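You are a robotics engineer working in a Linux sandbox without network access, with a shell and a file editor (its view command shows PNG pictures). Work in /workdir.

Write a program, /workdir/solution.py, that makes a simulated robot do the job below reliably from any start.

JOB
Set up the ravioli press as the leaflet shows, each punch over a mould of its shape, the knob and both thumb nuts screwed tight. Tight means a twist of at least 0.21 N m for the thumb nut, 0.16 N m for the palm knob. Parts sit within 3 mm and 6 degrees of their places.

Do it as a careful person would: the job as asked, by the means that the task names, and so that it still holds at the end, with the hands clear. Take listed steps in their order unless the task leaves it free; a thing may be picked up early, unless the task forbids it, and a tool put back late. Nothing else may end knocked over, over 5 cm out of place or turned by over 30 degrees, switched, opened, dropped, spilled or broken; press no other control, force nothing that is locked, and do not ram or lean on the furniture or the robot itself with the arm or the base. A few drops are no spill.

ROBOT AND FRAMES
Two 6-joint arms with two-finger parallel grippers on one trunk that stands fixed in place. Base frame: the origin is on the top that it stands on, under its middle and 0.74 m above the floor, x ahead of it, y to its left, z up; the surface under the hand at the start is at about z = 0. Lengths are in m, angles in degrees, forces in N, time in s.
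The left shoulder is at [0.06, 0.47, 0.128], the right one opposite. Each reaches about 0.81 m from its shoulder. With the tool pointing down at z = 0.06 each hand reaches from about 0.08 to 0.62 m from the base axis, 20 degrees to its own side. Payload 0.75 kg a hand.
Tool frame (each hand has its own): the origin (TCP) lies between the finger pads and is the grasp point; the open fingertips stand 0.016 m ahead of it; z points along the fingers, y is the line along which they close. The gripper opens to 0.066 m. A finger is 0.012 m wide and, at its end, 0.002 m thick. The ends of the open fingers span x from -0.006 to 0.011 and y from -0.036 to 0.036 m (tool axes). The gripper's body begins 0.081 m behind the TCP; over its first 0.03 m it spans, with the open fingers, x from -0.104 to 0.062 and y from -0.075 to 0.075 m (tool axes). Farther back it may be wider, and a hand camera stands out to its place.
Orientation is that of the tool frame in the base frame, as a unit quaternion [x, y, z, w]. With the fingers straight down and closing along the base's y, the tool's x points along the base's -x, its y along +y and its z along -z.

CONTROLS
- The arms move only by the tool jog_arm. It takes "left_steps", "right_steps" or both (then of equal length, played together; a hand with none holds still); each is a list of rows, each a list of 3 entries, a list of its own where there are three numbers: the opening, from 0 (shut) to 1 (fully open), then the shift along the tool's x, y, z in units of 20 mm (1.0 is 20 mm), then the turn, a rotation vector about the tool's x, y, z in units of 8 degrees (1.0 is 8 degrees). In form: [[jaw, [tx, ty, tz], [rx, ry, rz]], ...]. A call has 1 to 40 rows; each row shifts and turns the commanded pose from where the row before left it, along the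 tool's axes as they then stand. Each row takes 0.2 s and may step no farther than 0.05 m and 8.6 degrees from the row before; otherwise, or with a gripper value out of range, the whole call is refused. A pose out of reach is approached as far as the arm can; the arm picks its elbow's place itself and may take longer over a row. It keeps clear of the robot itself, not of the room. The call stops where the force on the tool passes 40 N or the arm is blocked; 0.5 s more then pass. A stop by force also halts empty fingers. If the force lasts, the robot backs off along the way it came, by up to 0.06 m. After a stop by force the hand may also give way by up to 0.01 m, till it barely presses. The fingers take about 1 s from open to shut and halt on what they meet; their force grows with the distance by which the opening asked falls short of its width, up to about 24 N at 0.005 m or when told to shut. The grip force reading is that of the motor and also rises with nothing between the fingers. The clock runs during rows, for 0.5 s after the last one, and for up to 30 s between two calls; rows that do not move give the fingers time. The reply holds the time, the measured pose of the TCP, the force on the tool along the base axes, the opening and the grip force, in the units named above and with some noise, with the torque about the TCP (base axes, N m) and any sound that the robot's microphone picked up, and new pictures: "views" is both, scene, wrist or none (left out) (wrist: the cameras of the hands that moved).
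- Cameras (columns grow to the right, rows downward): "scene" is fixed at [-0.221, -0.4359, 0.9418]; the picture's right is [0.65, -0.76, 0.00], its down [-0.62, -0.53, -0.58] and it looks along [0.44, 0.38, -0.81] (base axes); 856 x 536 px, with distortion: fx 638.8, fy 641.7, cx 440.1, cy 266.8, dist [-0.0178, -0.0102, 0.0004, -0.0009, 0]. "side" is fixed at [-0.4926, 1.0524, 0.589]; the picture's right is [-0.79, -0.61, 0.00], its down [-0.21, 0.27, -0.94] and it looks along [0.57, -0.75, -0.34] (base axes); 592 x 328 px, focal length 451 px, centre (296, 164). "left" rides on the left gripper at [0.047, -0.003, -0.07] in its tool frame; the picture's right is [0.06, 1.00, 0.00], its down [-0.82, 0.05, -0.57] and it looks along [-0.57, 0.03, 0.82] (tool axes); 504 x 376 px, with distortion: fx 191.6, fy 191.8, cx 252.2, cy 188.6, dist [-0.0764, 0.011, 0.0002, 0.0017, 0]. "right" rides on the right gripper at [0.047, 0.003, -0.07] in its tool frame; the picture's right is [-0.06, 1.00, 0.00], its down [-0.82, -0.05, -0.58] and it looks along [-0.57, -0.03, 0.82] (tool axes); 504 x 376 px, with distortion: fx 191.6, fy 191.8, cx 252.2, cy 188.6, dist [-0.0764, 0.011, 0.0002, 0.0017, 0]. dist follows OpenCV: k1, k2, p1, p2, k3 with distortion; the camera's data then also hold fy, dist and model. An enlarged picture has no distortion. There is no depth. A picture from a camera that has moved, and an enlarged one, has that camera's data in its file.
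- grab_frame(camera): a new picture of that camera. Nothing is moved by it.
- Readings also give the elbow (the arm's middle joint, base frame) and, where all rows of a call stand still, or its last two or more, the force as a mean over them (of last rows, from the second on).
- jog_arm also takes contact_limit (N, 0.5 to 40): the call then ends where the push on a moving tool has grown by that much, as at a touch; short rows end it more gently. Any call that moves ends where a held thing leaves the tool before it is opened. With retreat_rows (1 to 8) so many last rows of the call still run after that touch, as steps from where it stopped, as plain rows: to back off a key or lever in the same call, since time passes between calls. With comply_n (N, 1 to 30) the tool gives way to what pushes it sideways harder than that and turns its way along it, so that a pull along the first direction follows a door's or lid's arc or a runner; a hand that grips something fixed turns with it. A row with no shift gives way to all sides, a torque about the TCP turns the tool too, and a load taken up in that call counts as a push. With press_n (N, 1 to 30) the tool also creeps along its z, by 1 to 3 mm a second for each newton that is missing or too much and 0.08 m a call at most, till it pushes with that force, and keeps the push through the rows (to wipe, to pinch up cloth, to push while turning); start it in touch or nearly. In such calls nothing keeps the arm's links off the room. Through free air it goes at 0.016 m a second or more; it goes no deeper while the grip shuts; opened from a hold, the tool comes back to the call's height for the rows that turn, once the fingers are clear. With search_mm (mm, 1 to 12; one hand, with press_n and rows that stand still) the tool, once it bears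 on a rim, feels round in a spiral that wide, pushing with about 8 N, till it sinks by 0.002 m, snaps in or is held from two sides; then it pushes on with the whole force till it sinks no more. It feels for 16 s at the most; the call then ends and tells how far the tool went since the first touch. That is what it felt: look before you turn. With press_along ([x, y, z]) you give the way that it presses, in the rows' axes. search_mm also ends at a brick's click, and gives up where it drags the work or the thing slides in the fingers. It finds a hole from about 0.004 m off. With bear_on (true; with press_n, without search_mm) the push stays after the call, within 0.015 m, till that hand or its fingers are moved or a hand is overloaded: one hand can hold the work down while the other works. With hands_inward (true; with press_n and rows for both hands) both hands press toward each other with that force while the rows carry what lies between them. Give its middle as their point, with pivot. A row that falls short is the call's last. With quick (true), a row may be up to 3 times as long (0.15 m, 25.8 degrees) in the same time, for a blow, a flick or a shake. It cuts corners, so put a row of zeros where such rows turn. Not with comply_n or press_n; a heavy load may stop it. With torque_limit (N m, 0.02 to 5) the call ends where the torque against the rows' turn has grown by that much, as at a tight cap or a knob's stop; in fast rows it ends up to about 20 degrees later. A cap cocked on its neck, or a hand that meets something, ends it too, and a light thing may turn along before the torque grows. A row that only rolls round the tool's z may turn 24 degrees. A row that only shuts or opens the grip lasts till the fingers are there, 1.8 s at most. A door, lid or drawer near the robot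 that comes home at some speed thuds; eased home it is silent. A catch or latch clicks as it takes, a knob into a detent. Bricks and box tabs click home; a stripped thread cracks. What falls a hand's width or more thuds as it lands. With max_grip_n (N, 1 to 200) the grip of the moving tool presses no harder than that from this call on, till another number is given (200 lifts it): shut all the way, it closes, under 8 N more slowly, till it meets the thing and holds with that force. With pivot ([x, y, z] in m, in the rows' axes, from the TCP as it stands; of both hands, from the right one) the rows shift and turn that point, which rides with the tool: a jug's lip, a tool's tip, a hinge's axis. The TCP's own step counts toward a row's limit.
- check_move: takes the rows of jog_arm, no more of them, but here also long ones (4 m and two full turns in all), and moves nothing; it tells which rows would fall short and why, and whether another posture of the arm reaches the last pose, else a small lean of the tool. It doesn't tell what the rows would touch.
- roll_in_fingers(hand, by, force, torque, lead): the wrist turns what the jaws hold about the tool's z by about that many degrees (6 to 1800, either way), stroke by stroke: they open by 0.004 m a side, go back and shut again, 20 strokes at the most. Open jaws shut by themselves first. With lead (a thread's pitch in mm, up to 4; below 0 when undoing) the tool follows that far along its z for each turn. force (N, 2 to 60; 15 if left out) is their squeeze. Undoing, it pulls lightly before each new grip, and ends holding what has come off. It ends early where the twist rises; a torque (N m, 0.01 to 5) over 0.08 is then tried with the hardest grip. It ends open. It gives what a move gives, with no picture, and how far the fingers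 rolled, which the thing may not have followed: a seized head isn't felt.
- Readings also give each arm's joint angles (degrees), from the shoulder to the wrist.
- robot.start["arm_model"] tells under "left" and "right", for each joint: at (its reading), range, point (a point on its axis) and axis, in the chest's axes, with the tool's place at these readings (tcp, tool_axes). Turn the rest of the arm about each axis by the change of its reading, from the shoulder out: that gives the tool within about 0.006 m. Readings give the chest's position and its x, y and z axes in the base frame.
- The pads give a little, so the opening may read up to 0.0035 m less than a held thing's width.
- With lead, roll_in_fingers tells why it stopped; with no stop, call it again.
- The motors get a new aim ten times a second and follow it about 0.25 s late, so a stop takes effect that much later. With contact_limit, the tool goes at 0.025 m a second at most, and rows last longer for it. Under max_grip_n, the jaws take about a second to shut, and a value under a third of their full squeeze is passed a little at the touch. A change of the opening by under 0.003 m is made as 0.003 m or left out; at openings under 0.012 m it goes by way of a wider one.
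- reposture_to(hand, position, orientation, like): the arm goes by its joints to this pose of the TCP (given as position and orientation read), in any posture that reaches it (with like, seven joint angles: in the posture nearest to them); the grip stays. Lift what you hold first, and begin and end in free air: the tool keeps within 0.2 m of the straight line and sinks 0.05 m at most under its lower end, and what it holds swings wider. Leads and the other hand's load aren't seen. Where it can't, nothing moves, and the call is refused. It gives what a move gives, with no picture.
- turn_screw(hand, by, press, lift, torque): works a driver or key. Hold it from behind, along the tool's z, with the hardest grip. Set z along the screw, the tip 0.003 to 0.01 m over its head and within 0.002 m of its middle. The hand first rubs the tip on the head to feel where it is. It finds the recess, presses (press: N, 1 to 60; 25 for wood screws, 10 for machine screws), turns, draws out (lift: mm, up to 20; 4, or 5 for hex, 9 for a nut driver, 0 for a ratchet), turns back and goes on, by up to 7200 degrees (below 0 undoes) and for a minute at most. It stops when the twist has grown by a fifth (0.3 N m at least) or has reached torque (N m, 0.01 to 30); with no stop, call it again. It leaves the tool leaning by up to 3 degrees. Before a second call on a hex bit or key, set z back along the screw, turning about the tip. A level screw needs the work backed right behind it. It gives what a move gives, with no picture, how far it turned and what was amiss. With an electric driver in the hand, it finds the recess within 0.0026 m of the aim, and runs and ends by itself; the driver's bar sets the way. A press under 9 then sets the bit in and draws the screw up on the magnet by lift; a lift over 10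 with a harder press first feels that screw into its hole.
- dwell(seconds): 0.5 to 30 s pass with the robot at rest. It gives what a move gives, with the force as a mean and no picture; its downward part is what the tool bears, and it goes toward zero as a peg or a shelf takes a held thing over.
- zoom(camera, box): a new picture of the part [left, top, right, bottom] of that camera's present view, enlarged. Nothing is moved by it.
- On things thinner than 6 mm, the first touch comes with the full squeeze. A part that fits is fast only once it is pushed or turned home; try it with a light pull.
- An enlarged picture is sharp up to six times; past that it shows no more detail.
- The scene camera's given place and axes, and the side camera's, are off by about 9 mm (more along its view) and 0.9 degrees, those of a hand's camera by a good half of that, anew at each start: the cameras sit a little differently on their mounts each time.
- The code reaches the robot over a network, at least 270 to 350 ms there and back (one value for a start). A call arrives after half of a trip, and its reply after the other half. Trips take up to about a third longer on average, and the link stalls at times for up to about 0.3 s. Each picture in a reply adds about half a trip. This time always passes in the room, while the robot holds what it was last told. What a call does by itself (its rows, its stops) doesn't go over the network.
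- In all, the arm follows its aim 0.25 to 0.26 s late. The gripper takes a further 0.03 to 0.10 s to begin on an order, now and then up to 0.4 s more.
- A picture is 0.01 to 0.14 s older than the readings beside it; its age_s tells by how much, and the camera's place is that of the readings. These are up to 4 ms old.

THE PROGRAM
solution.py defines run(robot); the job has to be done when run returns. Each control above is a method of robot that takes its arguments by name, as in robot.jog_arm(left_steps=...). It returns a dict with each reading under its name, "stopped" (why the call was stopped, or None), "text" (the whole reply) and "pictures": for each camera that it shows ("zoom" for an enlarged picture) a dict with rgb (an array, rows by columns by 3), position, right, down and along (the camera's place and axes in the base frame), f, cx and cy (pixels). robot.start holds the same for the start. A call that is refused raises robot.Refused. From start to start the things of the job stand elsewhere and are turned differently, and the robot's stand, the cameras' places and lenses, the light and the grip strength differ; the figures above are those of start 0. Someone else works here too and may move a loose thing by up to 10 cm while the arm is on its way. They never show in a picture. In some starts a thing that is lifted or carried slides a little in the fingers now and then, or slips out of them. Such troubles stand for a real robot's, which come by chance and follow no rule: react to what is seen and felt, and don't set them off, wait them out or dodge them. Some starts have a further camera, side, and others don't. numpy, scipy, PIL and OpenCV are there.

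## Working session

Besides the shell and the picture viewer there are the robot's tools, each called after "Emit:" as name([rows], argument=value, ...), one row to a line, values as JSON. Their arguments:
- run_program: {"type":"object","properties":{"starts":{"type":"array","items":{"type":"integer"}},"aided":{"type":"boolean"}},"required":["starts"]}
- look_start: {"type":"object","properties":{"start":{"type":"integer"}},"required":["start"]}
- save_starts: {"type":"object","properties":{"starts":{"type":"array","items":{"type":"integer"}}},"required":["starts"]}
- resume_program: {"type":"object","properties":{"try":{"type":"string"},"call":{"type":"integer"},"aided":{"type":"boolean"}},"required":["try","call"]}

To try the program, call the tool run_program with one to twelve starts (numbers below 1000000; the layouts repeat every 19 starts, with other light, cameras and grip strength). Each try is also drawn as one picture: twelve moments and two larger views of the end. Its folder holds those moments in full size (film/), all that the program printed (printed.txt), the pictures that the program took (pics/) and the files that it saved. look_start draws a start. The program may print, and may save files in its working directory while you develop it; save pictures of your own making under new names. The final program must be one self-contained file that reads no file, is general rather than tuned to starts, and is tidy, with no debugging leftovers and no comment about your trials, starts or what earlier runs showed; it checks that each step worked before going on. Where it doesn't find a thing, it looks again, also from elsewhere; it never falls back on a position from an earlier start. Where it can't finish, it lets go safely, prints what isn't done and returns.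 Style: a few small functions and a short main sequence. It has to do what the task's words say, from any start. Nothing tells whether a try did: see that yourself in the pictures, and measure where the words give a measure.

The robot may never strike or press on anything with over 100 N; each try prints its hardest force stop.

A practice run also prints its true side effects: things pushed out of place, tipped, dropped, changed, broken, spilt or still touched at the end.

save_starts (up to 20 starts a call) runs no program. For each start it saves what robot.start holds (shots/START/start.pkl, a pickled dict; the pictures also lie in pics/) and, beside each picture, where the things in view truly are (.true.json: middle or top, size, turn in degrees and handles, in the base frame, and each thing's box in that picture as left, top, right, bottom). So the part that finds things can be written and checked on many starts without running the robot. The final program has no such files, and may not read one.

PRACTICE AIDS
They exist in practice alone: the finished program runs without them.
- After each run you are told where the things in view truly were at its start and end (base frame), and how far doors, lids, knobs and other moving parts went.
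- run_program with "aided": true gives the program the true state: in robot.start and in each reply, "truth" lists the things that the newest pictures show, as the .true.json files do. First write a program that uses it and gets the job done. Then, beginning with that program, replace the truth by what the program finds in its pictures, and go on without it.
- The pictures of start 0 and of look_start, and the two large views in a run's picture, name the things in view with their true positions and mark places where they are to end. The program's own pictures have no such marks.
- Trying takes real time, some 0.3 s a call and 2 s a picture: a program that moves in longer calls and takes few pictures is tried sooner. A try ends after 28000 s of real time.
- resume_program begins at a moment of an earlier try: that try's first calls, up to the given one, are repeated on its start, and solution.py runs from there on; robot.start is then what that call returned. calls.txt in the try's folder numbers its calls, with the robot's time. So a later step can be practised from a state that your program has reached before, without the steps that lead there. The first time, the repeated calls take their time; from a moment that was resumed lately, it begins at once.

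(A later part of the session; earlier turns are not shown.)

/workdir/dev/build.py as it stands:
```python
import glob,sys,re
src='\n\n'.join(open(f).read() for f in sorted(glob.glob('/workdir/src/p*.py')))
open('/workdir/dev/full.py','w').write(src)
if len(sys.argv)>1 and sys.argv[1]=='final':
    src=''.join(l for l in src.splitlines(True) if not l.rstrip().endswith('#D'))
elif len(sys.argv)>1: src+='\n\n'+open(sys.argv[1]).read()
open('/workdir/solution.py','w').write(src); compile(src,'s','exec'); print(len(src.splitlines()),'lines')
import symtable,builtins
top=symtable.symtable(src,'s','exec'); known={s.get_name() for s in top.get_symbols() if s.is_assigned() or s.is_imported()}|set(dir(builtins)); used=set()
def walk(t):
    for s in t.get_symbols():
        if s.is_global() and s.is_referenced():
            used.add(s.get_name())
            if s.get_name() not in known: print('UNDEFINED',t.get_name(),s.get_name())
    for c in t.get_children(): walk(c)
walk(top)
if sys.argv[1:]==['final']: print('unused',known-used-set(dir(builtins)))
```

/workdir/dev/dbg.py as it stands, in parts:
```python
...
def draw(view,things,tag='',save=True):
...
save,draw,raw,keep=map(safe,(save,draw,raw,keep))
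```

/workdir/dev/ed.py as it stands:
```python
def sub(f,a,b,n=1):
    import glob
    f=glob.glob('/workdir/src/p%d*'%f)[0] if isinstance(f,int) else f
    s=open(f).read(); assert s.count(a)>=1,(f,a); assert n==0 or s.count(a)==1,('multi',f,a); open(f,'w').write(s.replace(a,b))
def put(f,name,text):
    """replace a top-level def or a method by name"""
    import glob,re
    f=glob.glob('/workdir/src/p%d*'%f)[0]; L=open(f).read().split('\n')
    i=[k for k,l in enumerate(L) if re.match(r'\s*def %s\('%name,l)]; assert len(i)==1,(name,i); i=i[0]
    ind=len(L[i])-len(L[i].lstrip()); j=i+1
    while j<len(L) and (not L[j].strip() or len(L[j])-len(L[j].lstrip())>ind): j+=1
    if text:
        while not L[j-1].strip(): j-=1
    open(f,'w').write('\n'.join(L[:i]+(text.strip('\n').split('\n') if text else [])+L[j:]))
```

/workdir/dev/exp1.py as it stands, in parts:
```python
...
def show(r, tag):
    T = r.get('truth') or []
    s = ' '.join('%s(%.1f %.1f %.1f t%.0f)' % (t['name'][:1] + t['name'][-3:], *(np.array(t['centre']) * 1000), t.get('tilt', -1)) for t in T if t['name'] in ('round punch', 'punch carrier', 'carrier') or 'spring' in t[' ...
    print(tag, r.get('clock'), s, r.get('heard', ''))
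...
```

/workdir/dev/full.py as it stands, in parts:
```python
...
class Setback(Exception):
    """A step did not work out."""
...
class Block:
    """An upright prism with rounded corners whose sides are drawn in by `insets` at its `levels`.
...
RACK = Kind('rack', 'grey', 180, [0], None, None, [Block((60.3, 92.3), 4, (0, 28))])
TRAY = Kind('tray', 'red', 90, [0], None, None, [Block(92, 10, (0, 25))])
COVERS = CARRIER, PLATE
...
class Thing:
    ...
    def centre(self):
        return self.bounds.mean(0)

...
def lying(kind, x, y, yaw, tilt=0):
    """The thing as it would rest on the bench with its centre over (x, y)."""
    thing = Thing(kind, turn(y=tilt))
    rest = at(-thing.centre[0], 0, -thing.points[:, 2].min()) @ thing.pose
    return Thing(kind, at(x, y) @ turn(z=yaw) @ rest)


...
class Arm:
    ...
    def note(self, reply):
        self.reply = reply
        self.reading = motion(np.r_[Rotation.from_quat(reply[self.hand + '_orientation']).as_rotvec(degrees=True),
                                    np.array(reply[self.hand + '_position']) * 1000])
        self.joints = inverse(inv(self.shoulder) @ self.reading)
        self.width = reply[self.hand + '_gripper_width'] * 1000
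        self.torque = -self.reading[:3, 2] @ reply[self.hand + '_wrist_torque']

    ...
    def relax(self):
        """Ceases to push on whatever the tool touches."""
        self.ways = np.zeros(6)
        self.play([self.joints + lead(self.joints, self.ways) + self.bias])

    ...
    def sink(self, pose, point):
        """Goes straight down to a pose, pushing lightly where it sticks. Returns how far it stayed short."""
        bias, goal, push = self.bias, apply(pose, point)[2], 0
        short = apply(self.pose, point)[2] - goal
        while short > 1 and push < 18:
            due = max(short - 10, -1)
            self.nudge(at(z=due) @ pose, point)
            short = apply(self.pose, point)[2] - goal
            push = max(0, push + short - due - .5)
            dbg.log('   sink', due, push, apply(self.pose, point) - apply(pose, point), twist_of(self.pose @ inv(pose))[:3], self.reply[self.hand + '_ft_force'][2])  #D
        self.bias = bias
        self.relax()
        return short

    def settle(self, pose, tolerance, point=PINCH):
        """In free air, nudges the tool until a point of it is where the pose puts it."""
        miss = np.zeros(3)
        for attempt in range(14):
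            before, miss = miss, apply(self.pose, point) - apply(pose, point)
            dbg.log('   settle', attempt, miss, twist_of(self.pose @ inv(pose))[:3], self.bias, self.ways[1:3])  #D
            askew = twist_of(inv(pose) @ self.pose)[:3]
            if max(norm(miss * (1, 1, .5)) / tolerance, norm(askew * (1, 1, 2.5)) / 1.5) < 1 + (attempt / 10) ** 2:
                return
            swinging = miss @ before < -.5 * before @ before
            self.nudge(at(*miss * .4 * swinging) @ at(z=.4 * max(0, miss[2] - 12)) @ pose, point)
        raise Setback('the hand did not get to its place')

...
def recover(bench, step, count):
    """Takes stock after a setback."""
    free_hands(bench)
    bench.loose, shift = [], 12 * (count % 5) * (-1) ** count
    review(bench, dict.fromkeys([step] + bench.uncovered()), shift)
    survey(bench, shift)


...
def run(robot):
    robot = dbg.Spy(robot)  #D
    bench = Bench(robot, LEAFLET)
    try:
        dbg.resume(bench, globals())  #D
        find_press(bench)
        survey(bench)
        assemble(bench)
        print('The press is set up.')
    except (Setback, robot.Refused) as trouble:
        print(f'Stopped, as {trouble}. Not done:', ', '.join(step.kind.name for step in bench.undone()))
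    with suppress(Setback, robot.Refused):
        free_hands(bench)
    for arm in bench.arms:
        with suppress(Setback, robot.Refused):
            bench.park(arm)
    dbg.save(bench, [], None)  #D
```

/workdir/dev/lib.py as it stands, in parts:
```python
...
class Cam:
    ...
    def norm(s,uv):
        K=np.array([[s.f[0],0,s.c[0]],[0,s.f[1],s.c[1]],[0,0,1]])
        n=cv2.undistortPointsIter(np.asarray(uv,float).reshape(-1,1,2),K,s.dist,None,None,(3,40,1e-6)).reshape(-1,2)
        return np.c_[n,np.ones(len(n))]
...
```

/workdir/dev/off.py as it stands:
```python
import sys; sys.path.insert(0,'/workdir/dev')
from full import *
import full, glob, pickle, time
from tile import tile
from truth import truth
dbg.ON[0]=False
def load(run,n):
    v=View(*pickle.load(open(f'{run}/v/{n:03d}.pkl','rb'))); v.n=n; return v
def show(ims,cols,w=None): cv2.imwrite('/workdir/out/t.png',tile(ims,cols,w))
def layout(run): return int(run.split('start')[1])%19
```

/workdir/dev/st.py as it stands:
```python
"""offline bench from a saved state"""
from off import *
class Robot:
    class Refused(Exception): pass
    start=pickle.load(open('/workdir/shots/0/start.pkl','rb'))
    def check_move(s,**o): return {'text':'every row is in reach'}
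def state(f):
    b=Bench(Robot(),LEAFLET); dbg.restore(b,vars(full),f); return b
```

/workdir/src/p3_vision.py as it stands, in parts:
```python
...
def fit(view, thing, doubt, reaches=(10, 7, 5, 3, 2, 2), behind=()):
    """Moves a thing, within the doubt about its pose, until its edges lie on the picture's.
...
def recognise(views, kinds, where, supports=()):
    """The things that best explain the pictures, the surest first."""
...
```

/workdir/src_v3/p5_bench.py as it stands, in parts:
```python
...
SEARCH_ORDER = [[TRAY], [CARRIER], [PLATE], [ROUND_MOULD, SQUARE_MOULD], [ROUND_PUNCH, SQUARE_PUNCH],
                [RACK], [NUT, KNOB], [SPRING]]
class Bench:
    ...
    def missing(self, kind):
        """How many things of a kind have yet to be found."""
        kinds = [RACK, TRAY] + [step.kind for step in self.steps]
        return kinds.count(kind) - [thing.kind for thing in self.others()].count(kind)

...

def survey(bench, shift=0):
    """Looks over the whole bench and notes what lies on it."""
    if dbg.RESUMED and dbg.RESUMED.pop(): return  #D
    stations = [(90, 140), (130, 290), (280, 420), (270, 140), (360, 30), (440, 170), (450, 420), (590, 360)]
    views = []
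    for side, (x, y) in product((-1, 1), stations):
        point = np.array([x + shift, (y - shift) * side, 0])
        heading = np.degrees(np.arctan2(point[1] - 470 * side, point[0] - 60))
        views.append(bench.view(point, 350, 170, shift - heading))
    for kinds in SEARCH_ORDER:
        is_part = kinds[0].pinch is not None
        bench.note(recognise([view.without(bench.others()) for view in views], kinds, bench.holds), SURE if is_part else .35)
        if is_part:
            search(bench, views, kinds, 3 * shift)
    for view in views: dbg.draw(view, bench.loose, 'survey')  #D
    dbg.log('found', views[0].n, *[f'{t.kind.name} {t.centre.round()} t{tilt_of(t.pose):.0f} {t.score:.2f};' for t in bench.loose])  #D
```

View /workdir/out/t.png

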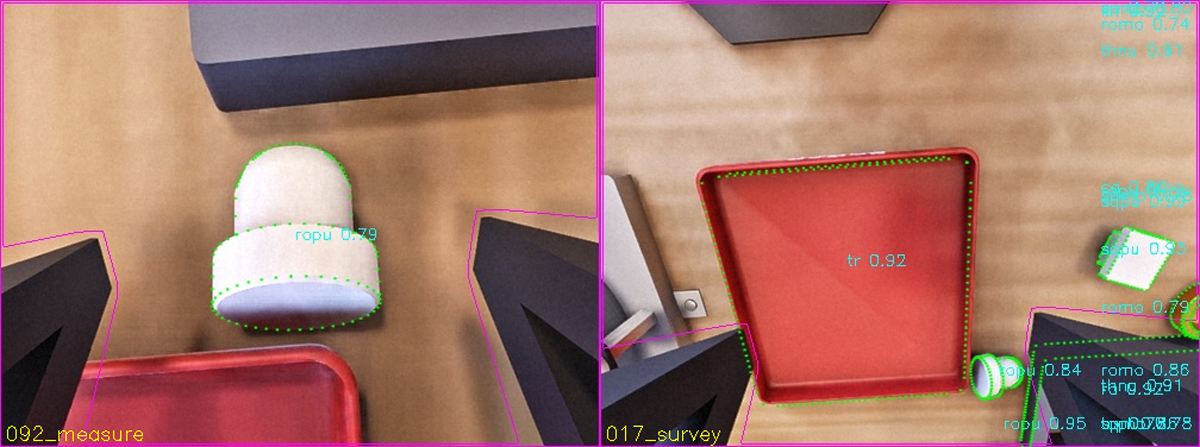

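```bash
cd /workdir/dev && cat > z.py <<'E'
import glob,re,numpy as np,os
np.set_printoptions(suppress=True,precision=1,linewidth=200)
S=[];K=[]
for R in sorted(glob.glob('../runs/02[47]*')+glob.glob('../runs/03[24]*')):
    if not os.path.exists(R+'/raw.txt'): continue
    D={int(r[0]):r for r in np.loadtxt(R+'/raw.txt')}
    for l in open(R+'/log.txt'):
        m=re.match(r'\[(\d+) \d+s\] +(settle|sink) (\S+)(.*)',l)
        if m and int(m[1]) in D:
            r=D[int(m[1])]
            if m[2]=='settle' and int(m[3])>0: S.append((r[-1],np.linalg.norm(r[-3:]),R[-12:],m[1],m[3],m[4][:22]))
            if m[2]=='sink': K.append((r[-1],np.linalg.norm(r[-3:]),R[-12:],m[1],m[3],m[4][:30]))
for A in S,K:
    print(len(A),np.percentile([a[0] for a in A],[1,50,90,99,99.9]),np.percentile([a[1] for a in A],[50,90,99,99.9]))
    for a in sorted(A)[::-1][:26]: print('  %.0f %.0f'%a[:2],*a[2:])
E
python z.py
```

```text
4099 [-7.7  0.9  4.4  6.9 28.6] [ 6.6 18.6 25.7 35.4]
  38 39 034_start210 178 2  [ 2.91 11.38 21.31] [
  37 38 034_start210 605 9  [1.84 1.76 2.94] [ 0.
  35 36 034_start210 604 8  [1.74 1.74 2.83] [ 0.
  30 37 024_start149 1110 7  [2.7  1.55 6.34] [ 1.
  29 33 024_start148 909 1  [ 3.84 -0.72 23.91] [
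  28 29 034_start210 606 10  [1.56 1.91 2.93] [ 0.
  26 26 024_start149 1111 8  [2.83 1.49 6.29] [ 1.
  26 26 034_start210 601 5  [1.75 2.13 3.25] [ 0.
  24 25 034_start210 179 3  [ -2.33 -10.14 -15.33
  23 26 024_start149 1109 6  [2.7  1.48 6.49] [ 0.
  22 24 034_start210 603 7  [1.53 2.19 2.92] [ 0.
  21 22 034_start210 600 4  [1.46 1.69 2.83] [ 0.
  21 24 034_start210 177 1  [ 4.43  9.79 23.02] [
  21 22 024_start151 405 1  [-0.48 -0.16  0.7 ] [
  20 23 024_start149 1106 3  [3.03 1.89 6.49] [ 1.
  20 22 034_start210 602 6  [1.68 2.18 3.04] [ 0.
  20 27 024_start149 1107 4  [3.08 1.85 6.56] [ 1.
  19 19 034_start210 599 3  [1.33 1.56 2.59] [ 0.
  18 18 034_start210 598 2  [1.54 1.38 2.59] [ 0.
  15 15 024_start149 1108 5  [2.55 1.49 6.47] [ 0.
  13 13 034_start210 597 1  [1.2  1.46 2.88] [ 0.
  12 18 027_start154 300 1  [ -3.75   1.35 -10.51
  11 20 027_start155 1263 5  [0.48 1.39 1.24] [ 0.
  11 21 027_start155 1260 2  [0.46 2.16 0.77] [ 0.
  11 20 024_start146 897 5  [ 0.11 -0.96 -1.59] [
  10 24 027_start152 324 1  [ -0.56  -0.03 -14.24
1900 [-5.5  3.   7.2 19.5 27.4] [ 6.8 19.8 25.1 29.4]
  29 31 032_start190 1394 -1  19.87 [0.01 0.66 1.87] [ 0.8 
  28 29 024_start143 1148 -1  21.60 [ 1.79 -3.19  4.38] [-1
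  27 29 032_start190 1611 -1  16.68 [0.9  1.99 1.41] [ 1.09
  26 27 032_start190 1612 -1  18.59 [0.84 1.86 1.4 ] [ 1.41
  25 26 027_start155 424 -1  19.66 [0.43 0.7  1.36] [ 0.8 
  24 24 027_start152 843 -1  24.03 [-0.41  0.45  7.94] [ 1
  24 24 024_start143 345 -1  19.56 [ 0.13 -0.62  1.36] [-0
  24 24 027_start169 309 -1  20.63 [0.76 1.89 4.39] [ 1.18
  23 24 024_start143 344 -1  17.71 [ 0.15 -0.49  1.37] [-0
  23 24 024_start143 1138 -1  20.18 [ 0.59 -1.07  5.08] [-0
  23 25 032_start190 1392 -1  15.09 [0.22 0.52 2.16] [ 1.12
  22 23 027_start155 423 -1  17.80 [0.41 0.64 1.34] [ 0.64
  22 23 024_start143 343 -1  15.84 [ 0.11 -0.44  1.22] [-0
  21 24 024_start149 554 -1  19.32 [-0.46  0.57  1.05] [ 0
  21 23 032_start190 1391 -1  12.43 [0.21 0.32 2.07] [ 0.65
  21 22 024_start144 173 -1  17.59 [ 1.03 -1.12  1.12] [-0
  20 21 032_start190 1608 -1  10.74 [1.07 2.38 1.5 ] [ 1.01
  20 22 032_start190 1609 -1  12.76 [1.03 2.29 1.52] [ 1.26
  20 20 024_start143 342 -1  14.12 [ 0.17 -0.24  1.21] [-0
  20 20 027_start155 421 -1  14.15 [0.35 0.76 1.38] [ 0.96
  19 23 032_start190 1393 -1  17.50 [0.   0.65 1.91] [ 0.57
  19 22 024_start149 551 -1  14.69 [-0.38  0.44  1.16] [ 0
  19 21 024_start151 696 -1  18.30 [ 0.28 -0.45  1.18] [-0
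  19 20 024_start143 340 -1  10.84 [ 0.16 -0.47  1.37] [-1
  19 20 034_start219 197 -1  17.20 [ 1.01 -1.07  1.09] [-0
  19 21 024_start144 172 -1  15.97 [ 1.06 -1.15  1.12] [-0
```

```bash
cd /workdir && cat > /tmp/e.py <<'E'
import sys; sys.path.insert(0,'/workdir/dev')
from ed import *
sub(2,"[Block(92, 10, (0, 25))])","[Block(96, 14, (0, 26), (4, 0)), Block(92, 10, [26])])")
sub(4,"""        self.torque = -self.reading""","""        self.thrust = reply[self.hand + '_ft_force'][2]
        self.torque = -self.reading""")
sub(4,"while short > 1 and push < 18:","while short > 1 and push < 18 and self.thrust < (24 if short > 2.5 else 12):")
sub(4,"""                return
            swinging =""","""                return
            if self.thrust > 17:
                self.bias = np.zeros(6)
                self.relax()
                raise Setback('something is in the way of the hand')
            swinging =""")
sub(5,"def survey(bench, shift=0):","def survey(bench, shift):")
open('/workdir/src/p5_bench.py','a').write('''

def take_stock(bench, shift=0):
    """Surveys the bench, and once more from other places if anything is missing."""
    survey(bench, shift)
    if any(bench.missing(kind) for kinds in SEARCH_ORDER for kind in kinds):
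        survey(bench, shift - 30 if shift > 0 else shift + 30)
''')
sub(7,"    survey(bench, shift)\n","    take_stock(bench, shift)\n")
sub(7,"        survey(bench)\n","        take_stock(bench)\n")
sub(7,'"""Takes stock after a setback."""','"""Finds out how things stand after a setback."""')
E
python /tmp/e.py; python dev/build.py; cd dev; cat > z.py <<'E'
from st import *
ims=[]
for R in ['034_start210','034_start219','034_start222','034_start225']:
    R='/workdir/runs/'+R; V=[load(R,n) for n in range(15,23)]
    for K in TRAY, TRAY._replace(blocks=[Block(92,10,(0,25))]), TRAY._replace(blocks=[Block(95,14,(0,30),(3,0)),Block(92,10,[30])]):
        print([(t.centre.round(),round(t.score,2)) for t in recognise(V,[K],lambda p:p[1]<-300)])
    t=recognise(V,[TRAY],lambda p:p[1]<-300)[0]
    if len(ims)<3: ims+=[dbg.draw(V[i],[t],save=False) for i in (2,6)]+[dbg.draw(load(R,92),[t],save=False)]
show(ims,3,500)
E
python z.py
```

```text
1387 lines
[(array([ 326., -453.,   13.]), np.float64(0.57))]
[(array([ 328., -455.,   13.]), np.float64(0.93))]
[(array([ 325., -453.,   15.]), np.float64(0.82))]
[(array([ 322., -459.,   13.]), np.float64(0.61))]
[(array([ 322., -455.,   13.]), np.float64(0.91))]
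[(array([ 322., -456.,   15.]), np.float64(0.82))]
[(array([ 324., -551.,   13.]), np.float64(0.53))]
[(array([ 320., -553.,   13.]), np.float64(0.89))]
[(array([ 322., -553.,   15.]), np.float64(0.75))]
[(array([ 327., -555.,   12.]), np.float64(0.74))]
[(array([ 327., -556.,   12.]), np.float64(0.9))]
[(array([ 323., -553.,   15.]), np.float64(0.75))]
```

View /workdir/out/t.png

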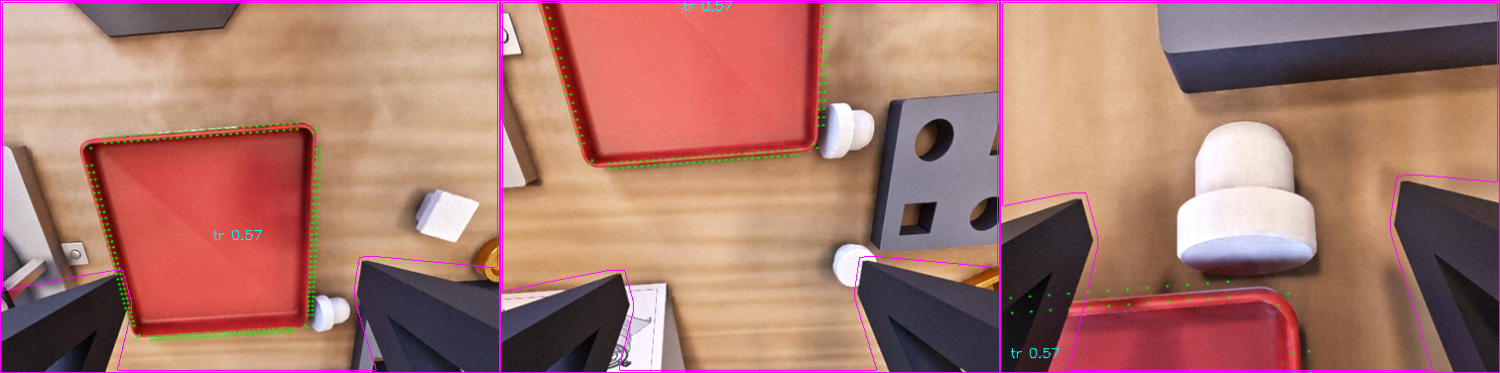

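```bash
cd /workdir/dev; cat > z.py <<'E'
from st import *
V=[load('/workdir/runs/'+R,n) for R in ['034_start210','034_start219'] for n in (17,21,16)]
for o,i,h in product((90,92,94),(2,3.5),(26,30,34)):
    K=TRAY._replace(blocks=[Block(o,12,(0,h),(3,0)),Block(o-i,10,[h])])
    F=[fit(v,lying(K,325,-455,0),(1,1,3,6,6,.5),(8,5,3,2,2)) for v in V]
    print(o,i,h,np.round([f.score for f in F],2),np.array([f.centre[:2] for f in F]).round().tolist())
E
python z.py
```

```text
90 2 26 [0.44 0.45 0.41 0.33 0.12 0.  ] [[323.0, -451.0], [324.0, -458.0], [321.0, -453.0], [320.0, -455.0], [326.0, -451.0], [325.0, -455.0]]
90 2 30 [0.42 0.54 0.45 0.32 0.14 0.  ] [[323.0, -452.0], [323.0, -453.0], [320.0, -453.0], [328.0, -455.0], [327.0, -452.0], [325.0, -455.0]]
90 2 34 [0.57 0.62 0.4  0.3  0.13 0.  ] [[323.0, -453.0], [327.0, -457.0], [320.0, -450.0], [327.0, -455.0], [327.0, -451.0], [325.0, -455.0]]
90 3.5 26 [0.59 0.56 0.45 0.45 0.11 0.  ] [[323.0, -451.0], [325.0, -458.0], [320.0, -454.0], [322.0, -452.0], [327.0, -451.0], [325.0, -455.0]]
90 3.5 30 [0.57 0.52 0.43 0.33 0.13 0.  ] [[323.0, -451.0], [325.0, -456.0], [320.0, -453.0], [328.0, -455.0], [327.0, -452.0], [325.0, -455.0]]
90 3.5 34 [0.64 0.5  0.39 0.31 0.12 0.  ] [[323.0, -452.0], [324.0, -457.0], [320.0, -453.0], [327.0, -455.0], [327.0, -451.0], [325.0, -455.0]]
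92 2 26 [0.56 0.82 0.4  0.32 0.12 0.  ] [[325.0, -453.0], [328.0, -455.0], [323.0, -455.0], [321.0, -457.0], [325.0, -453.0], [325.0, -455.0]]
92 2 30 [0.52 0.83 0.58 0.45 0.14 0.  ] [[325.0, -455.0], [327.0, -453.0], [322.0, -452.0], [317.0, -457.0], [325.0, -454.0], [325.0, -455.0]]
92 2 34 [0.65 0.96 0.46 0.41 0.16 0.  ] [[325.0, -455.0], [327.0, -454.0], [322.0, -452.0], [324.0, -453.0], [327.0, -453.0], [325.0, -455.0]]
92 3.5 26 [0.67 0.57 0.6  0.45 0.12 0.  ] [[325.0, -453.0], [323.0, -455.0], [322.0, -452.0], [321.0, -454.0], [325.0, -453.0], [325.0, -455.0]]
92 3.5 30 [0.7  0.43 0.58 0.45 0.14 0.  ] [[325.0, -454.0], [327.0, -455.0], [322.0, -452.0], [324.0, -453.0], [325.0, -453.0], [325.0, -455.0]]
92 3.5 34 [0.7  0.49 0.5  0.44 0.17 0.  ] [[324.0, -454.0], [328.0, -455.0], [322.0, -452.0], [324.0, -453.0], [327.0, -453.0], [325.0, -455.0]]
94 2 26 [0.58 0.89 0.4  0.37 0.12 0.  ] [[325.0, -456.0], [326.0, -455.0], [325.0, -454.0], [323.0, -456.0], [326.0, -455.0], [325.0, -455.0]]
94 2 30 [0.59 0.95 0.55 0.55 0.18 0.  ] [[325.0, -456.0], [326.0, -455.0], [324.0, -454.0], [319.0, -455.0], [325.0, -455.0], [325.0, -455.0]]
94 2 34 [0.53 0.83 0.45 0.41 0.16 0.  ] [[324.0, -455.0], [325.0, -456.0], [324.0, -454.0], [326.0, -455.0], [325.0, -455.0], [325.0, -455.0]]
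94 3.5 26 [0.76 0.6  0.58 0.43 0.11 0.  ] [[324.0, -455.0], [327.0, -457.0], [324.0, -454.0], [323.0, -456.0], [327.0, -455.0], [325.0, -455.0]]
94 3.5 30 [0.79 0.58 0.55 0.55 0.18 0.  ] [[323.0, -455.0], [327.0, -455.0], [324.0, -454.0], [319.0, -455.0], [325.0, -455.0], [325.0, -455.0]]
94 3.5 34 [0.75 0.56 0.48 0.43 0.15 0.  ] [[323.0, -456.0], [326.0, -456.0], [324.0, -454.0], [326.0, -455.0], [325.0, -455.0], [325.0, -455.0]]
```

```bash
cd /workdir && cat > /tmp/e.py <<'E'
import sys; sys.path.insert(0,'/workdir/dev')
from ed import *
sub(2,"[Block(96, 14, (0, 26), (4, 0)), Block(92, 10, [26])])","[Block(94, 12, (0, 30), (3, 0)), Block(91, 10, [30])])")
E
python /tmp/e.py; python dev/build.py; cd dev; python mock.py /workdir/runs/023_start115/s/70.pkl | tail -3; cd ..; python dev/build.py dev/drop.py; for s in 230 233 236 239; do echo $((s%19)); done
```

```text
1387 lines
[480 24s] relay [220. -10.  19.] 0.00 19.06 right 50.00
The press is set up.
calls 826 clock 1211.499999999996
1413 lines
2
5
8
11
```

Emit:
run_program(starts=[230,233,236,239])

```text
start 230: the program ran to its end; ended at 6946 s after 4089 calls; force stops 0; side effects: none; picture: runs/035_start230/film.png
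truly, at the start (base frame, m): round mould middle [0.202, -0.021, 0.01], turned -58.0 degrees; round punch middle [0.65, -0.279, 0.019], turned -72.0 degrees; round mould middle [0.1, -0.306, 0.01], turned -174.0 degrees; round punch middle [0.476, -0.305, 0.021], turned -90.0 degrees; round mould middle [0.323, -0.364, 0.01], turned -84.0 degrees; round punch middle [0.561, -0.299, 0.019], turned 117.0 degrees; square mould middle [0.337, -0.214, 0.01], turned -12.0 degrees; square punch middle [0.476, -0.243, 0.021], turned -90.0 degrees; square mould middle [0.221, -0.224, 0.01], turned -12.0 degrees; square punch middle [0.072, -0.239, 0.019], turned 152.0 degrees; square mould middle [0.268, -0.294, 0.01], turned -16.0 degrees; square punch middle [0.429, -0.17, 0.019], turned 107.0 degrees; punch carrier middle [0.19, 0.274, 0.011], turned -100.0 degrees; top plate middle [0.457, 0.317, 0.019], turned -89.0 degrees; coil spring middle [0.486, 0.055, 0.025], turned 113.0 degrees; coil spring middle [0.212, -0.084, 0.025], turned 149.0 degrees
truly, at the end (base frame, m): round mould middle [0.411, 0.062, 0.022], turned 2.0 degrees; round punch middle [0.41, -0.062, 0.075], turned -171.0 degrees; round mould middle [0.41, -0.062, 0.022], turned 177.0 degrees; round punch middle [0.411, 0.061, 0.075], turned -56.0 degrees; round mould middle [0.41, 0.0, 0.022], turned -55.0 degrees; round punch middle [0.411, 0.0, 0.075], turned 118.0 degrees; square mould middle [0.349, 0.0, 0.022], turned 90.0 degrees; square punch middle [0.349, 0.062, 0.075], turned 90.0 degrees; square mould middle [0.349, -0.061, 0.022], turned 0.0 degrees; square punch middle [0.349, 0.0, 0.075], turned 90.0 degrees; square mould middle [0.348, 0.062, 0.022], turned 90.0 degrees; square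 punch middle [0.349, -0.063, 0.075], turned 0.0 degrees; punch carrier middle [0.38, 0.0, 0.083], turned -90.0 degrees; top plate middle [0.38, 0.0, 0.113], turned -90.0 degrees; coil spring middle [0.38, 0.112, 0.047], turned 72.0 degrees; coil spring middle [0.379, -0.113, 0.047], turned 117.0 degrees
round mould: dropped for practice
round mould: the fingers did not close on it squarely
round mould: the fingers did not close on it squarely
square mould: dropped for practice
spring: dropped for practice
carrier: dropped for practice
carrier: dropped for practice
carrier: stopped in row 12 (left hand): the held thing left the tool; the commanded pose is now the measured one
round punch: dropped for practice
square punch: no hand can get at it
square punch: dropped for practice
thumb nut: dropped for practice
knob: it was not found
knob: it was not found
knob: it was not found
knob: it was not found
knob: it was not found
knob: it was not found
knob: it was not found
knob: it was not found
Stopped, as it was not found. Not done: knob

start 233: the program ran to its end; ended at 4938 s after 2928 calls; force stops 0; side effects: none; picture: runs/035_start233/film.png
truly, at the start (base frame, m): round mould middle [0.273, -0.035, 0.01], turned 34.0 degrees; round punch middle [0.326, -0.316, 0.019], turned -167.0 degrees; round mould middle [0.106, -0.094, 0.01], turned -5.0 degrees; round punch middle [0.564, -0.287, 0.019], turned -176.0 degrees; round mould middle [0.034, -0.113, 0.01], turned 130.0 degrees; round punch middle [0.587, -0.162, 0.019], turned 85.0 degrees; square mould middle [0.325, -0.133, 0.01], turned -5.0 degrees; square punch middle [0.469, -0.034, 0.019], turned 129.0 degrees; square mould middle [0.204, 0.021, 0.01], turned -7.0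 degrees; square punch middle [0.467, 0.025, 0.019], turned 84.0 degrees; square mould middle [0.127, 0.018, 0.01], turned 179.0 degrees; square punch middle [0.259, -0.108, 0.019], turned -160.0 degrees; punch carrier middle [0.292, 0.401, 0.011], turned 92.0 degrees; top plate middle [0.546, 0.442, 0.019], turned -5.0 degrees; coil spring middle [0.213, -0.055, 0.025], turned 40.0 degrees; coil spring middle [0.442, 0.315, 0.025], turned 92.0 degrees
truly, at the end (base frame, m): round mould middle [0.411, 0.038, 0.022], turned 170.0 degrees; round punch middle [0.412, 0.038, 0.075], turned -153.0 degrees; round mould middle [0.411, 0.1, 0.022], turned -21.0 degrees; round punch middle [0.412, 0.1, 0.075], turned -133.0 degrees; round mould middle [0.411, 0.162, 0.022], turned 85.0 degrees; round punch middle [0.411, 0.162, 0.075], turned -111.0 degrees; square mould middle [0.349, 0.038, 0.022], turned 90.0 degrees; square punch middle [0.349, 0.101, 0.075], turned -90.0 degrees; square mould middle [0.349, 0.101, 0.022], turned 0.0 degrees; square punch middle [0.348, 0.038, 0.075], turned 90.0 degrees; square mould middle [0.349, 0.162, 0.022], turned -180.0 degrees; square punch middle [0.349, 0.163, 0.075], turned -90.0 degrees; punch carrier middle [0.38, 0.1, 0.083], turned -90.0 degrees; top plate middle [0.38, 0.101, 0.113], turned -90.0 degrees; coil spring middle [0.38, 0.213, 0.047], turned -111.0 degrees; coil spring middle [0.379, -0.013, 0.047], turned 48.0 degrees
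round mould: dropped for practice
spring: dropped for practice
carrier: stopped in row 5 (right hand): the held thing left the tool; the commanded pose is now the measured one
carrier: stopped in row 16 (left hand): the held thing left the tool; the commanded pose is now the measured one
top plate: dropped for practice
top plate: stopped in row 6 (left hand): the held thing left the tool; the commanded pose is now the measured one
thumb nut: dropped for practice
knob: dropped for practice
knob: it was not found
knob: it was not found
knob: it was not found
knob: it was not found
The press is set up.

start 236: the program ran to its end; ended at 2813 s after 1535 calls; force stops 0; side effects: none; picture: runs/035_start236/film.png
truly, at the start (base frame, m): round mould middle [0.478, -0.133, 0.01], turned 122.0 degrees; round punch middle [0.336, -0.291, 0.019], turned 109.0 degrees; round mould middle [0.134, -0.348, 0.01], turned 72.0 degrees; round punch middle [0.097, -0.242, 0.019], turned 113.0 degrees; round mould middle [0.325, -0.399, 0.01], turned 54.0 degrees; round punch middle [0.544, -0.294, 0.019], turned 110.0 degrees; square mould middle [0.34, -0.206, 0.01], turned 30.0 degrees; square punch middle [0.548, -0.363, 0.019], turned -150.0 degrees; square mould middle [0.254, -0.201, 0.01], turned -38.0 degrees; square punch middle [0.48, -0.059, 0.019], turned -44.0 degrees; square mould middle [0.247, -0.315, 0.01], turned -73.0 degrees; square punch middle [0.517, -0.463, 0.019], turned -96.0 degrees; punch carrier middle [0.149, 0.234, 0.011], turned 133.0 degrees; top plate middle [0.53, 0.326, 0.019], turned -157.0 degrees; coil spring middle [0.157, -0.132, 0.025], turned 95.0 degrees; coil spring middle [0.495, 0.097, 0.025], turned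 -130.0 degrees
truly, at the end (base frame, m): round mould middle [0.411, -0.062, 0.022], turned 138.0 degrees; round punch middle [0.336, -0.291, 0.019], turned 109.0 degrees; round mould middle [0.411, 0.062, 0.022], turned -95.0 degrees; round punch middle [0.097, -0.242, 0.019], turned 113.0 degrees; round mould middle [0.411, 0.0, 0.022], turned 84.0 degrees; round punch middle [0.544, -0.294, 0.019], turned 110.0 degrees; square mould middle [0.349, 0.062, 0.022], turned 90.0 degrees; square punch middle [0.548, -0.363, 0.019], turned -150.0 degrees; square mould middle [0.349, 0.0, 0.022], turned 0.0 degrees; square punch middle [0.48, -0.059, 0.019], turned -44.0 degrees; square mould middle [0.349, -0.062, 0.022], turned -1.0 degrees; square punch middle [0.517, -0.463, 0.019], turned -96.0 degrees; punch carrier middle [0.149, 0.234, 0.011], turned 133.0 degrees; top plate middle [0.53, 0.326, 0.019], turned -157.0 degrees; coil spring middle [0.38, -0.113, 0.047], turned 62.0 degrees; coil spring middle [0.448, 0.021, 0.032], turned -162.0 degrees
round mould: it was not where it had been
square mould: dropped for practice
spring: dropped for practice
spring: no hand can get at it
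spring: no hand can get at it
spring: no hand can get at it
spring: no hand can get at it
spring: no hand can get at it
spring: no hand can get at it
spring: it was not where it had been
spring: no hand can get at it
Stopped, as no hand can get at it. Not done: spring, carrier, round punch, round punch, round punch, square punch, square punch, square punch, top plate, thumb nut, thumb nut, knob

start 239: the program ran to its end; ended at 2995 s after 1831 calls; force stops 0; side effects: none; picture: runs/035_start239/film.png
truly, at the start (base frame, m): round mould middle [0.256, -0.093, 0.01], turned -78.0 degrees; round punch middle [0.437, -0.084, 0.019], turned 72.0 degrees; round mould middle [0.173, 0.081, 0.01], turned 152.0 degrees; round punch middle [0.602, -0.268, 0.019], turned 38.0 degrees; round mould middle [0.284, -0.186, 0.01], turned -7.0 degrees; round punch middle [0.485, -0.163, 0.019], turned -52.0 degrees; square mould middle [0.435, 0.036, 0.01], turned 30.0 degrees; square punch middle [0.124, -0.005, 0.019], turned -39.0 degrees; square mould middle [0.101, -0.294, 0.01], turned 8.0 degrees; square punch middle [0.371, -0.08, 0.019], turned 134.0 degrees; square mould middle [0.171, -0.142, 0.01], turned -128.0 degrees; square punch middle [0.42, -0.401, 0.019], turned 126.0 degrees; punch carrier middle [0.258, 0.453, 0.011], turned -96.0 degrees; top plate middle [0.479, 0.503, 0.019], turned -171.0 degrees; coil spring middle [0.23, 0.099, 0.025], turned 4.0 degrees; coil spring middle [0.302, 0.279, 0.025], turned -75.0 degrees
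truly, at the end (base frame, m): round mould middle [0.361, 0.162, 0.022], turned -33.0 degrees; round punch middle [0.411, -0.062, 0.016], turned 77.0 degrees; round mould middle [0.361, 0.1, 0.022], turned 137.0 degrees; round punch middle [0.362, 0.039, 0.075], turned 54.0 degrees; round mould middle [0.361, 0.038, 0.022], turned 46.0 degrees; round punch middle [0.362, 0.101, 0.075], turned 38.0 degrees; square mould middle [0.299, 0.039, 0.022], turned -90.0 degrees; square punch middle [0.124, -0.005, 0.019], turned -39.0 degrees; square mould middle [0.299, 0.162, 0.022], turned 0.0 degrees; square punch middle [0.369, -0.081, 0.019], turned 129.0 degrees; square mould middle [0.298, 0.1, 0.022], turned -90.0 degrees; square punch middle [0.42, -0.401, 0.019], turned 126.0 degrees; punch carrier middle [0.33, 0.1, 0.083], turned -90.0 degrees; top plate middle [0.479, 0.503, 0.019], turned -171.0 degrees; coil spring middle [0.33, -0.013, 0.047], turned -13.0 degrees; coil spring middle [0.33, 0.213, 0.047], turned -136.0 degrees
round mould: dropped for practice
square mould: dropped for practice
square mould: stopped in row 7 (right hand): the held thing left the tool; the commanded pose is now the measured one
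spring: dropped for practice
round punch: dropped for practice
round punch: it was not where it had been
round punch: no hand can get at it
round punch: no hand can get at it
round punch: no hand can get at it
round punch: no hand can get at it
round punch: no hand can get at it
round punch: no hand can get at it
round punch: no hand can get at it
round punch: no hand can get at it
Stopped, as no hand can get at it. Not done: round punch, square punch, square punch, square punch, top plate, thumb nut, thumb nut, knob
```

```bash
cd /workdir; for r in 230 233; do echo == $r; grep found runs/035_start$r/log.txt | grep -v SETBACK | sed -E 's/^\[([0-9]+) [0-9]+s\] found ([0-9]+).*(knob[^;]*;).*/\1 \2 \3/; s/^\[([0-9]+) [0-9]+s\] found ([0-9]+) .*/\1 \2 -/' | tr '\n' ' '; echo; grep -E "SEARCH.*(knob|nut)|DROP (knob|thumb)" runs/035_start$r/log.txt | sed 's/  */ /g' | head -14; done
```

```text
== 230
106 15 knob [470. -45.  19.] t0 0.82; 208 36 knob [470. -45.  18.] t1 0.79; 296 57 knob [470. -45.  19.] t1 0.82; 396 78 knob [470. -46.  18.] t0 0.82; 735 127 knob [470. -46.  19.] t0 0.84; 916 157 knob [470. -45.  19.] t1 0.82; 1182 203 - 1253 223 - 1432 264 - 1497 283 - 1684 322 - 1746 341 - 1912 375 - 1977 393 - 2294 443 knob [ 286. -133.   20.] t68 0.66; 2413 469 - 2484 488 - 2732 532 - 2797 551 - 3102 604 - 3164 621 - 3252 644 - 3314 662 - 3398 685 - 3473 704 - 3554 730 - 3625 748 - 3709 774 - 3771 793 - 3864 816 - 3932 835 - 4017 860 - 4085 879 - 
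[1063 1151s] !!DROP knob [231.72 -20.6 60.99]
[1172 1267s] SEARCH 219 knob [ 286. -133. 19.] t0 0.38; knob [ 288. -134. 19.] t2 0.21;
[1176 1271s] SEARCH 220 knob [ 482. -234. 19.] t0 0.30; knob [ 484. -237. 19.] t0 0.00;
[1179 1275s] SEARCH 221 knob [ 451. -385. 48.] t0 0.23; knob [ 469. -326. 51.] t90 0.09;
[1182 1278s] SEARCH 222 knob [ 394. -232. 19.] t0 0.21; knob [ 395. -246. 51.] t91 0.12;
[1241 1334s] SEARCH 239 knob [ 285. -133. 19.] t0 0.37; knob [ 286. -134. 18.] t0 0.22;
[1244 1338s] SEARCH 240 knob [ 465. -390. 51.] t91 0.30; knob [ 465. -390. 51.] t91 0.01;
[1247 1342s] SEARCH 241 knob [ 390. -386. 51.] t92 0.26; knob [ 395. -356. 51.] t87 0.20;
[1250 1345s] SEARCH 242 knob [ 391. -238. 19.] t0 0.23; knob [ 414. -274. 51.] t90 0.11;
[1253 1348s] SEARCH 243 knob [ 400. -308. 19.] t0 0.20; knob [ 399. -337. 51.] t92 0.06;
[1426 1533s] SEARCH 280 knob [ 286. -133. 19.] t0 0.37; knob [ 285. -134. 19.] t1 0.24;
[1429 1536s] SEARCH 281 knob [ 390. -389. 19.] t0 0.28; knob [ 393. -379. 19.] t1 0.09;
[1432 1539s] SEARCH 282 knob [ 391. -247. 19.] t0 0.21; knob [ 419. -275. 19.] t0 0.07;
[1491 1591s] SEARCH 299 knob [ 282. -134. 19.] t1 0.39; knob [ 286. -134. 22.] t88 0.27;
== 233
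98 15 knob [163. 187.  18.] t1 0.97; 190 35 knob [162. 188.  18.] t1 0.99; 546 89 knob [163. 187.  18.] t1 0.95; 822 128 knob [163. 187.  18.] t1 0.98; 876 147 knob [163. 187.  18.] t1 0.98; 1040 183 knob [163. 188.  18.] t1 0.98; 1461 254 knob [162. 187.  18.] t0 0.97; 1593 286 knob [162. 187.  18.] t1 0.94; 1880 330 knob [163. 188.  18.] t1 0.99; 2093 365 - 2159 384 - 2246 408 - 2312 426 - 2401 450 - 2474 469 - 2566 494 - 2629 514 - 2710 537 knob [ 93. 290.  20.] t67 0.73; 2766 554 knob [ 93. 290.  20.] t67 0.73; 
[1806 2018s] !!DROP thumb nut [219.19 -59.18 105.89]
[1994 2429s] !!DROP knob [162.33 189.82 43.92]
[2085 2559s] SEARCH 381 knob [ 92. 286. 19.] t0 0.40; knob [ 88. 289. 19.] t1 0.19;
[2090 2567s] SEARCH 382 knob [ 486. -131. 19.] t0 0.21; knob [ 481. -138. 50.] t92 0.17;
[2093 2571s] SEARCH 383 knob [ 408. -191. 19.] t0 0.21; knob [ 407. -210. 50.] t90 0.12;
[2151 2635s] SEARCH 400 knob [ 90. 286. 19.] t0 0.37; knob [ 92. 292. 22.] t89 0.18;
[2156 2644s] SEARCH 401 knob [ 444. -129. 19.] t0 0.22; knob [ 449. -142. 50.] t90 0.12;
[2159 2648s] SEARCH 402 knob [ 485. -133. 19.] t0 0.20; knob [ 485. -138. 47.] t179 0.08;
[2241 2738s] SEARCH 424 knob [ 87. 289. 19.] t1 0.32; knob [ 92. 288. 19.] t1 0.20;
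[2246 2746s] SEARCH 425 knob [ 397. -131. 19.] t1 0.27; knob [ 408. -155. 51.] t90 0.08;
[2304 2810s] SEARCH 442 knob [ 92. 292. 22.] t89 0.40; knob [ 93. 292. 22.] t88 0.26;
[2309 2817s] SEARCH 443 knob [ 484. -123. 19.] t0 0.27; knob [ 484. -125. 19.] t0 0.02;
[2312 2821s] SEARCH 444 knob [ 487. -291. 19.] t0 0.21; knob [ 486. -275. 19.] t0 0.08;
[2393 2898s] SEARCH 466 knob [ 91. 289. 22.] t90 0.30; knob [ 92. 291. 22.] t89 0.20;
```

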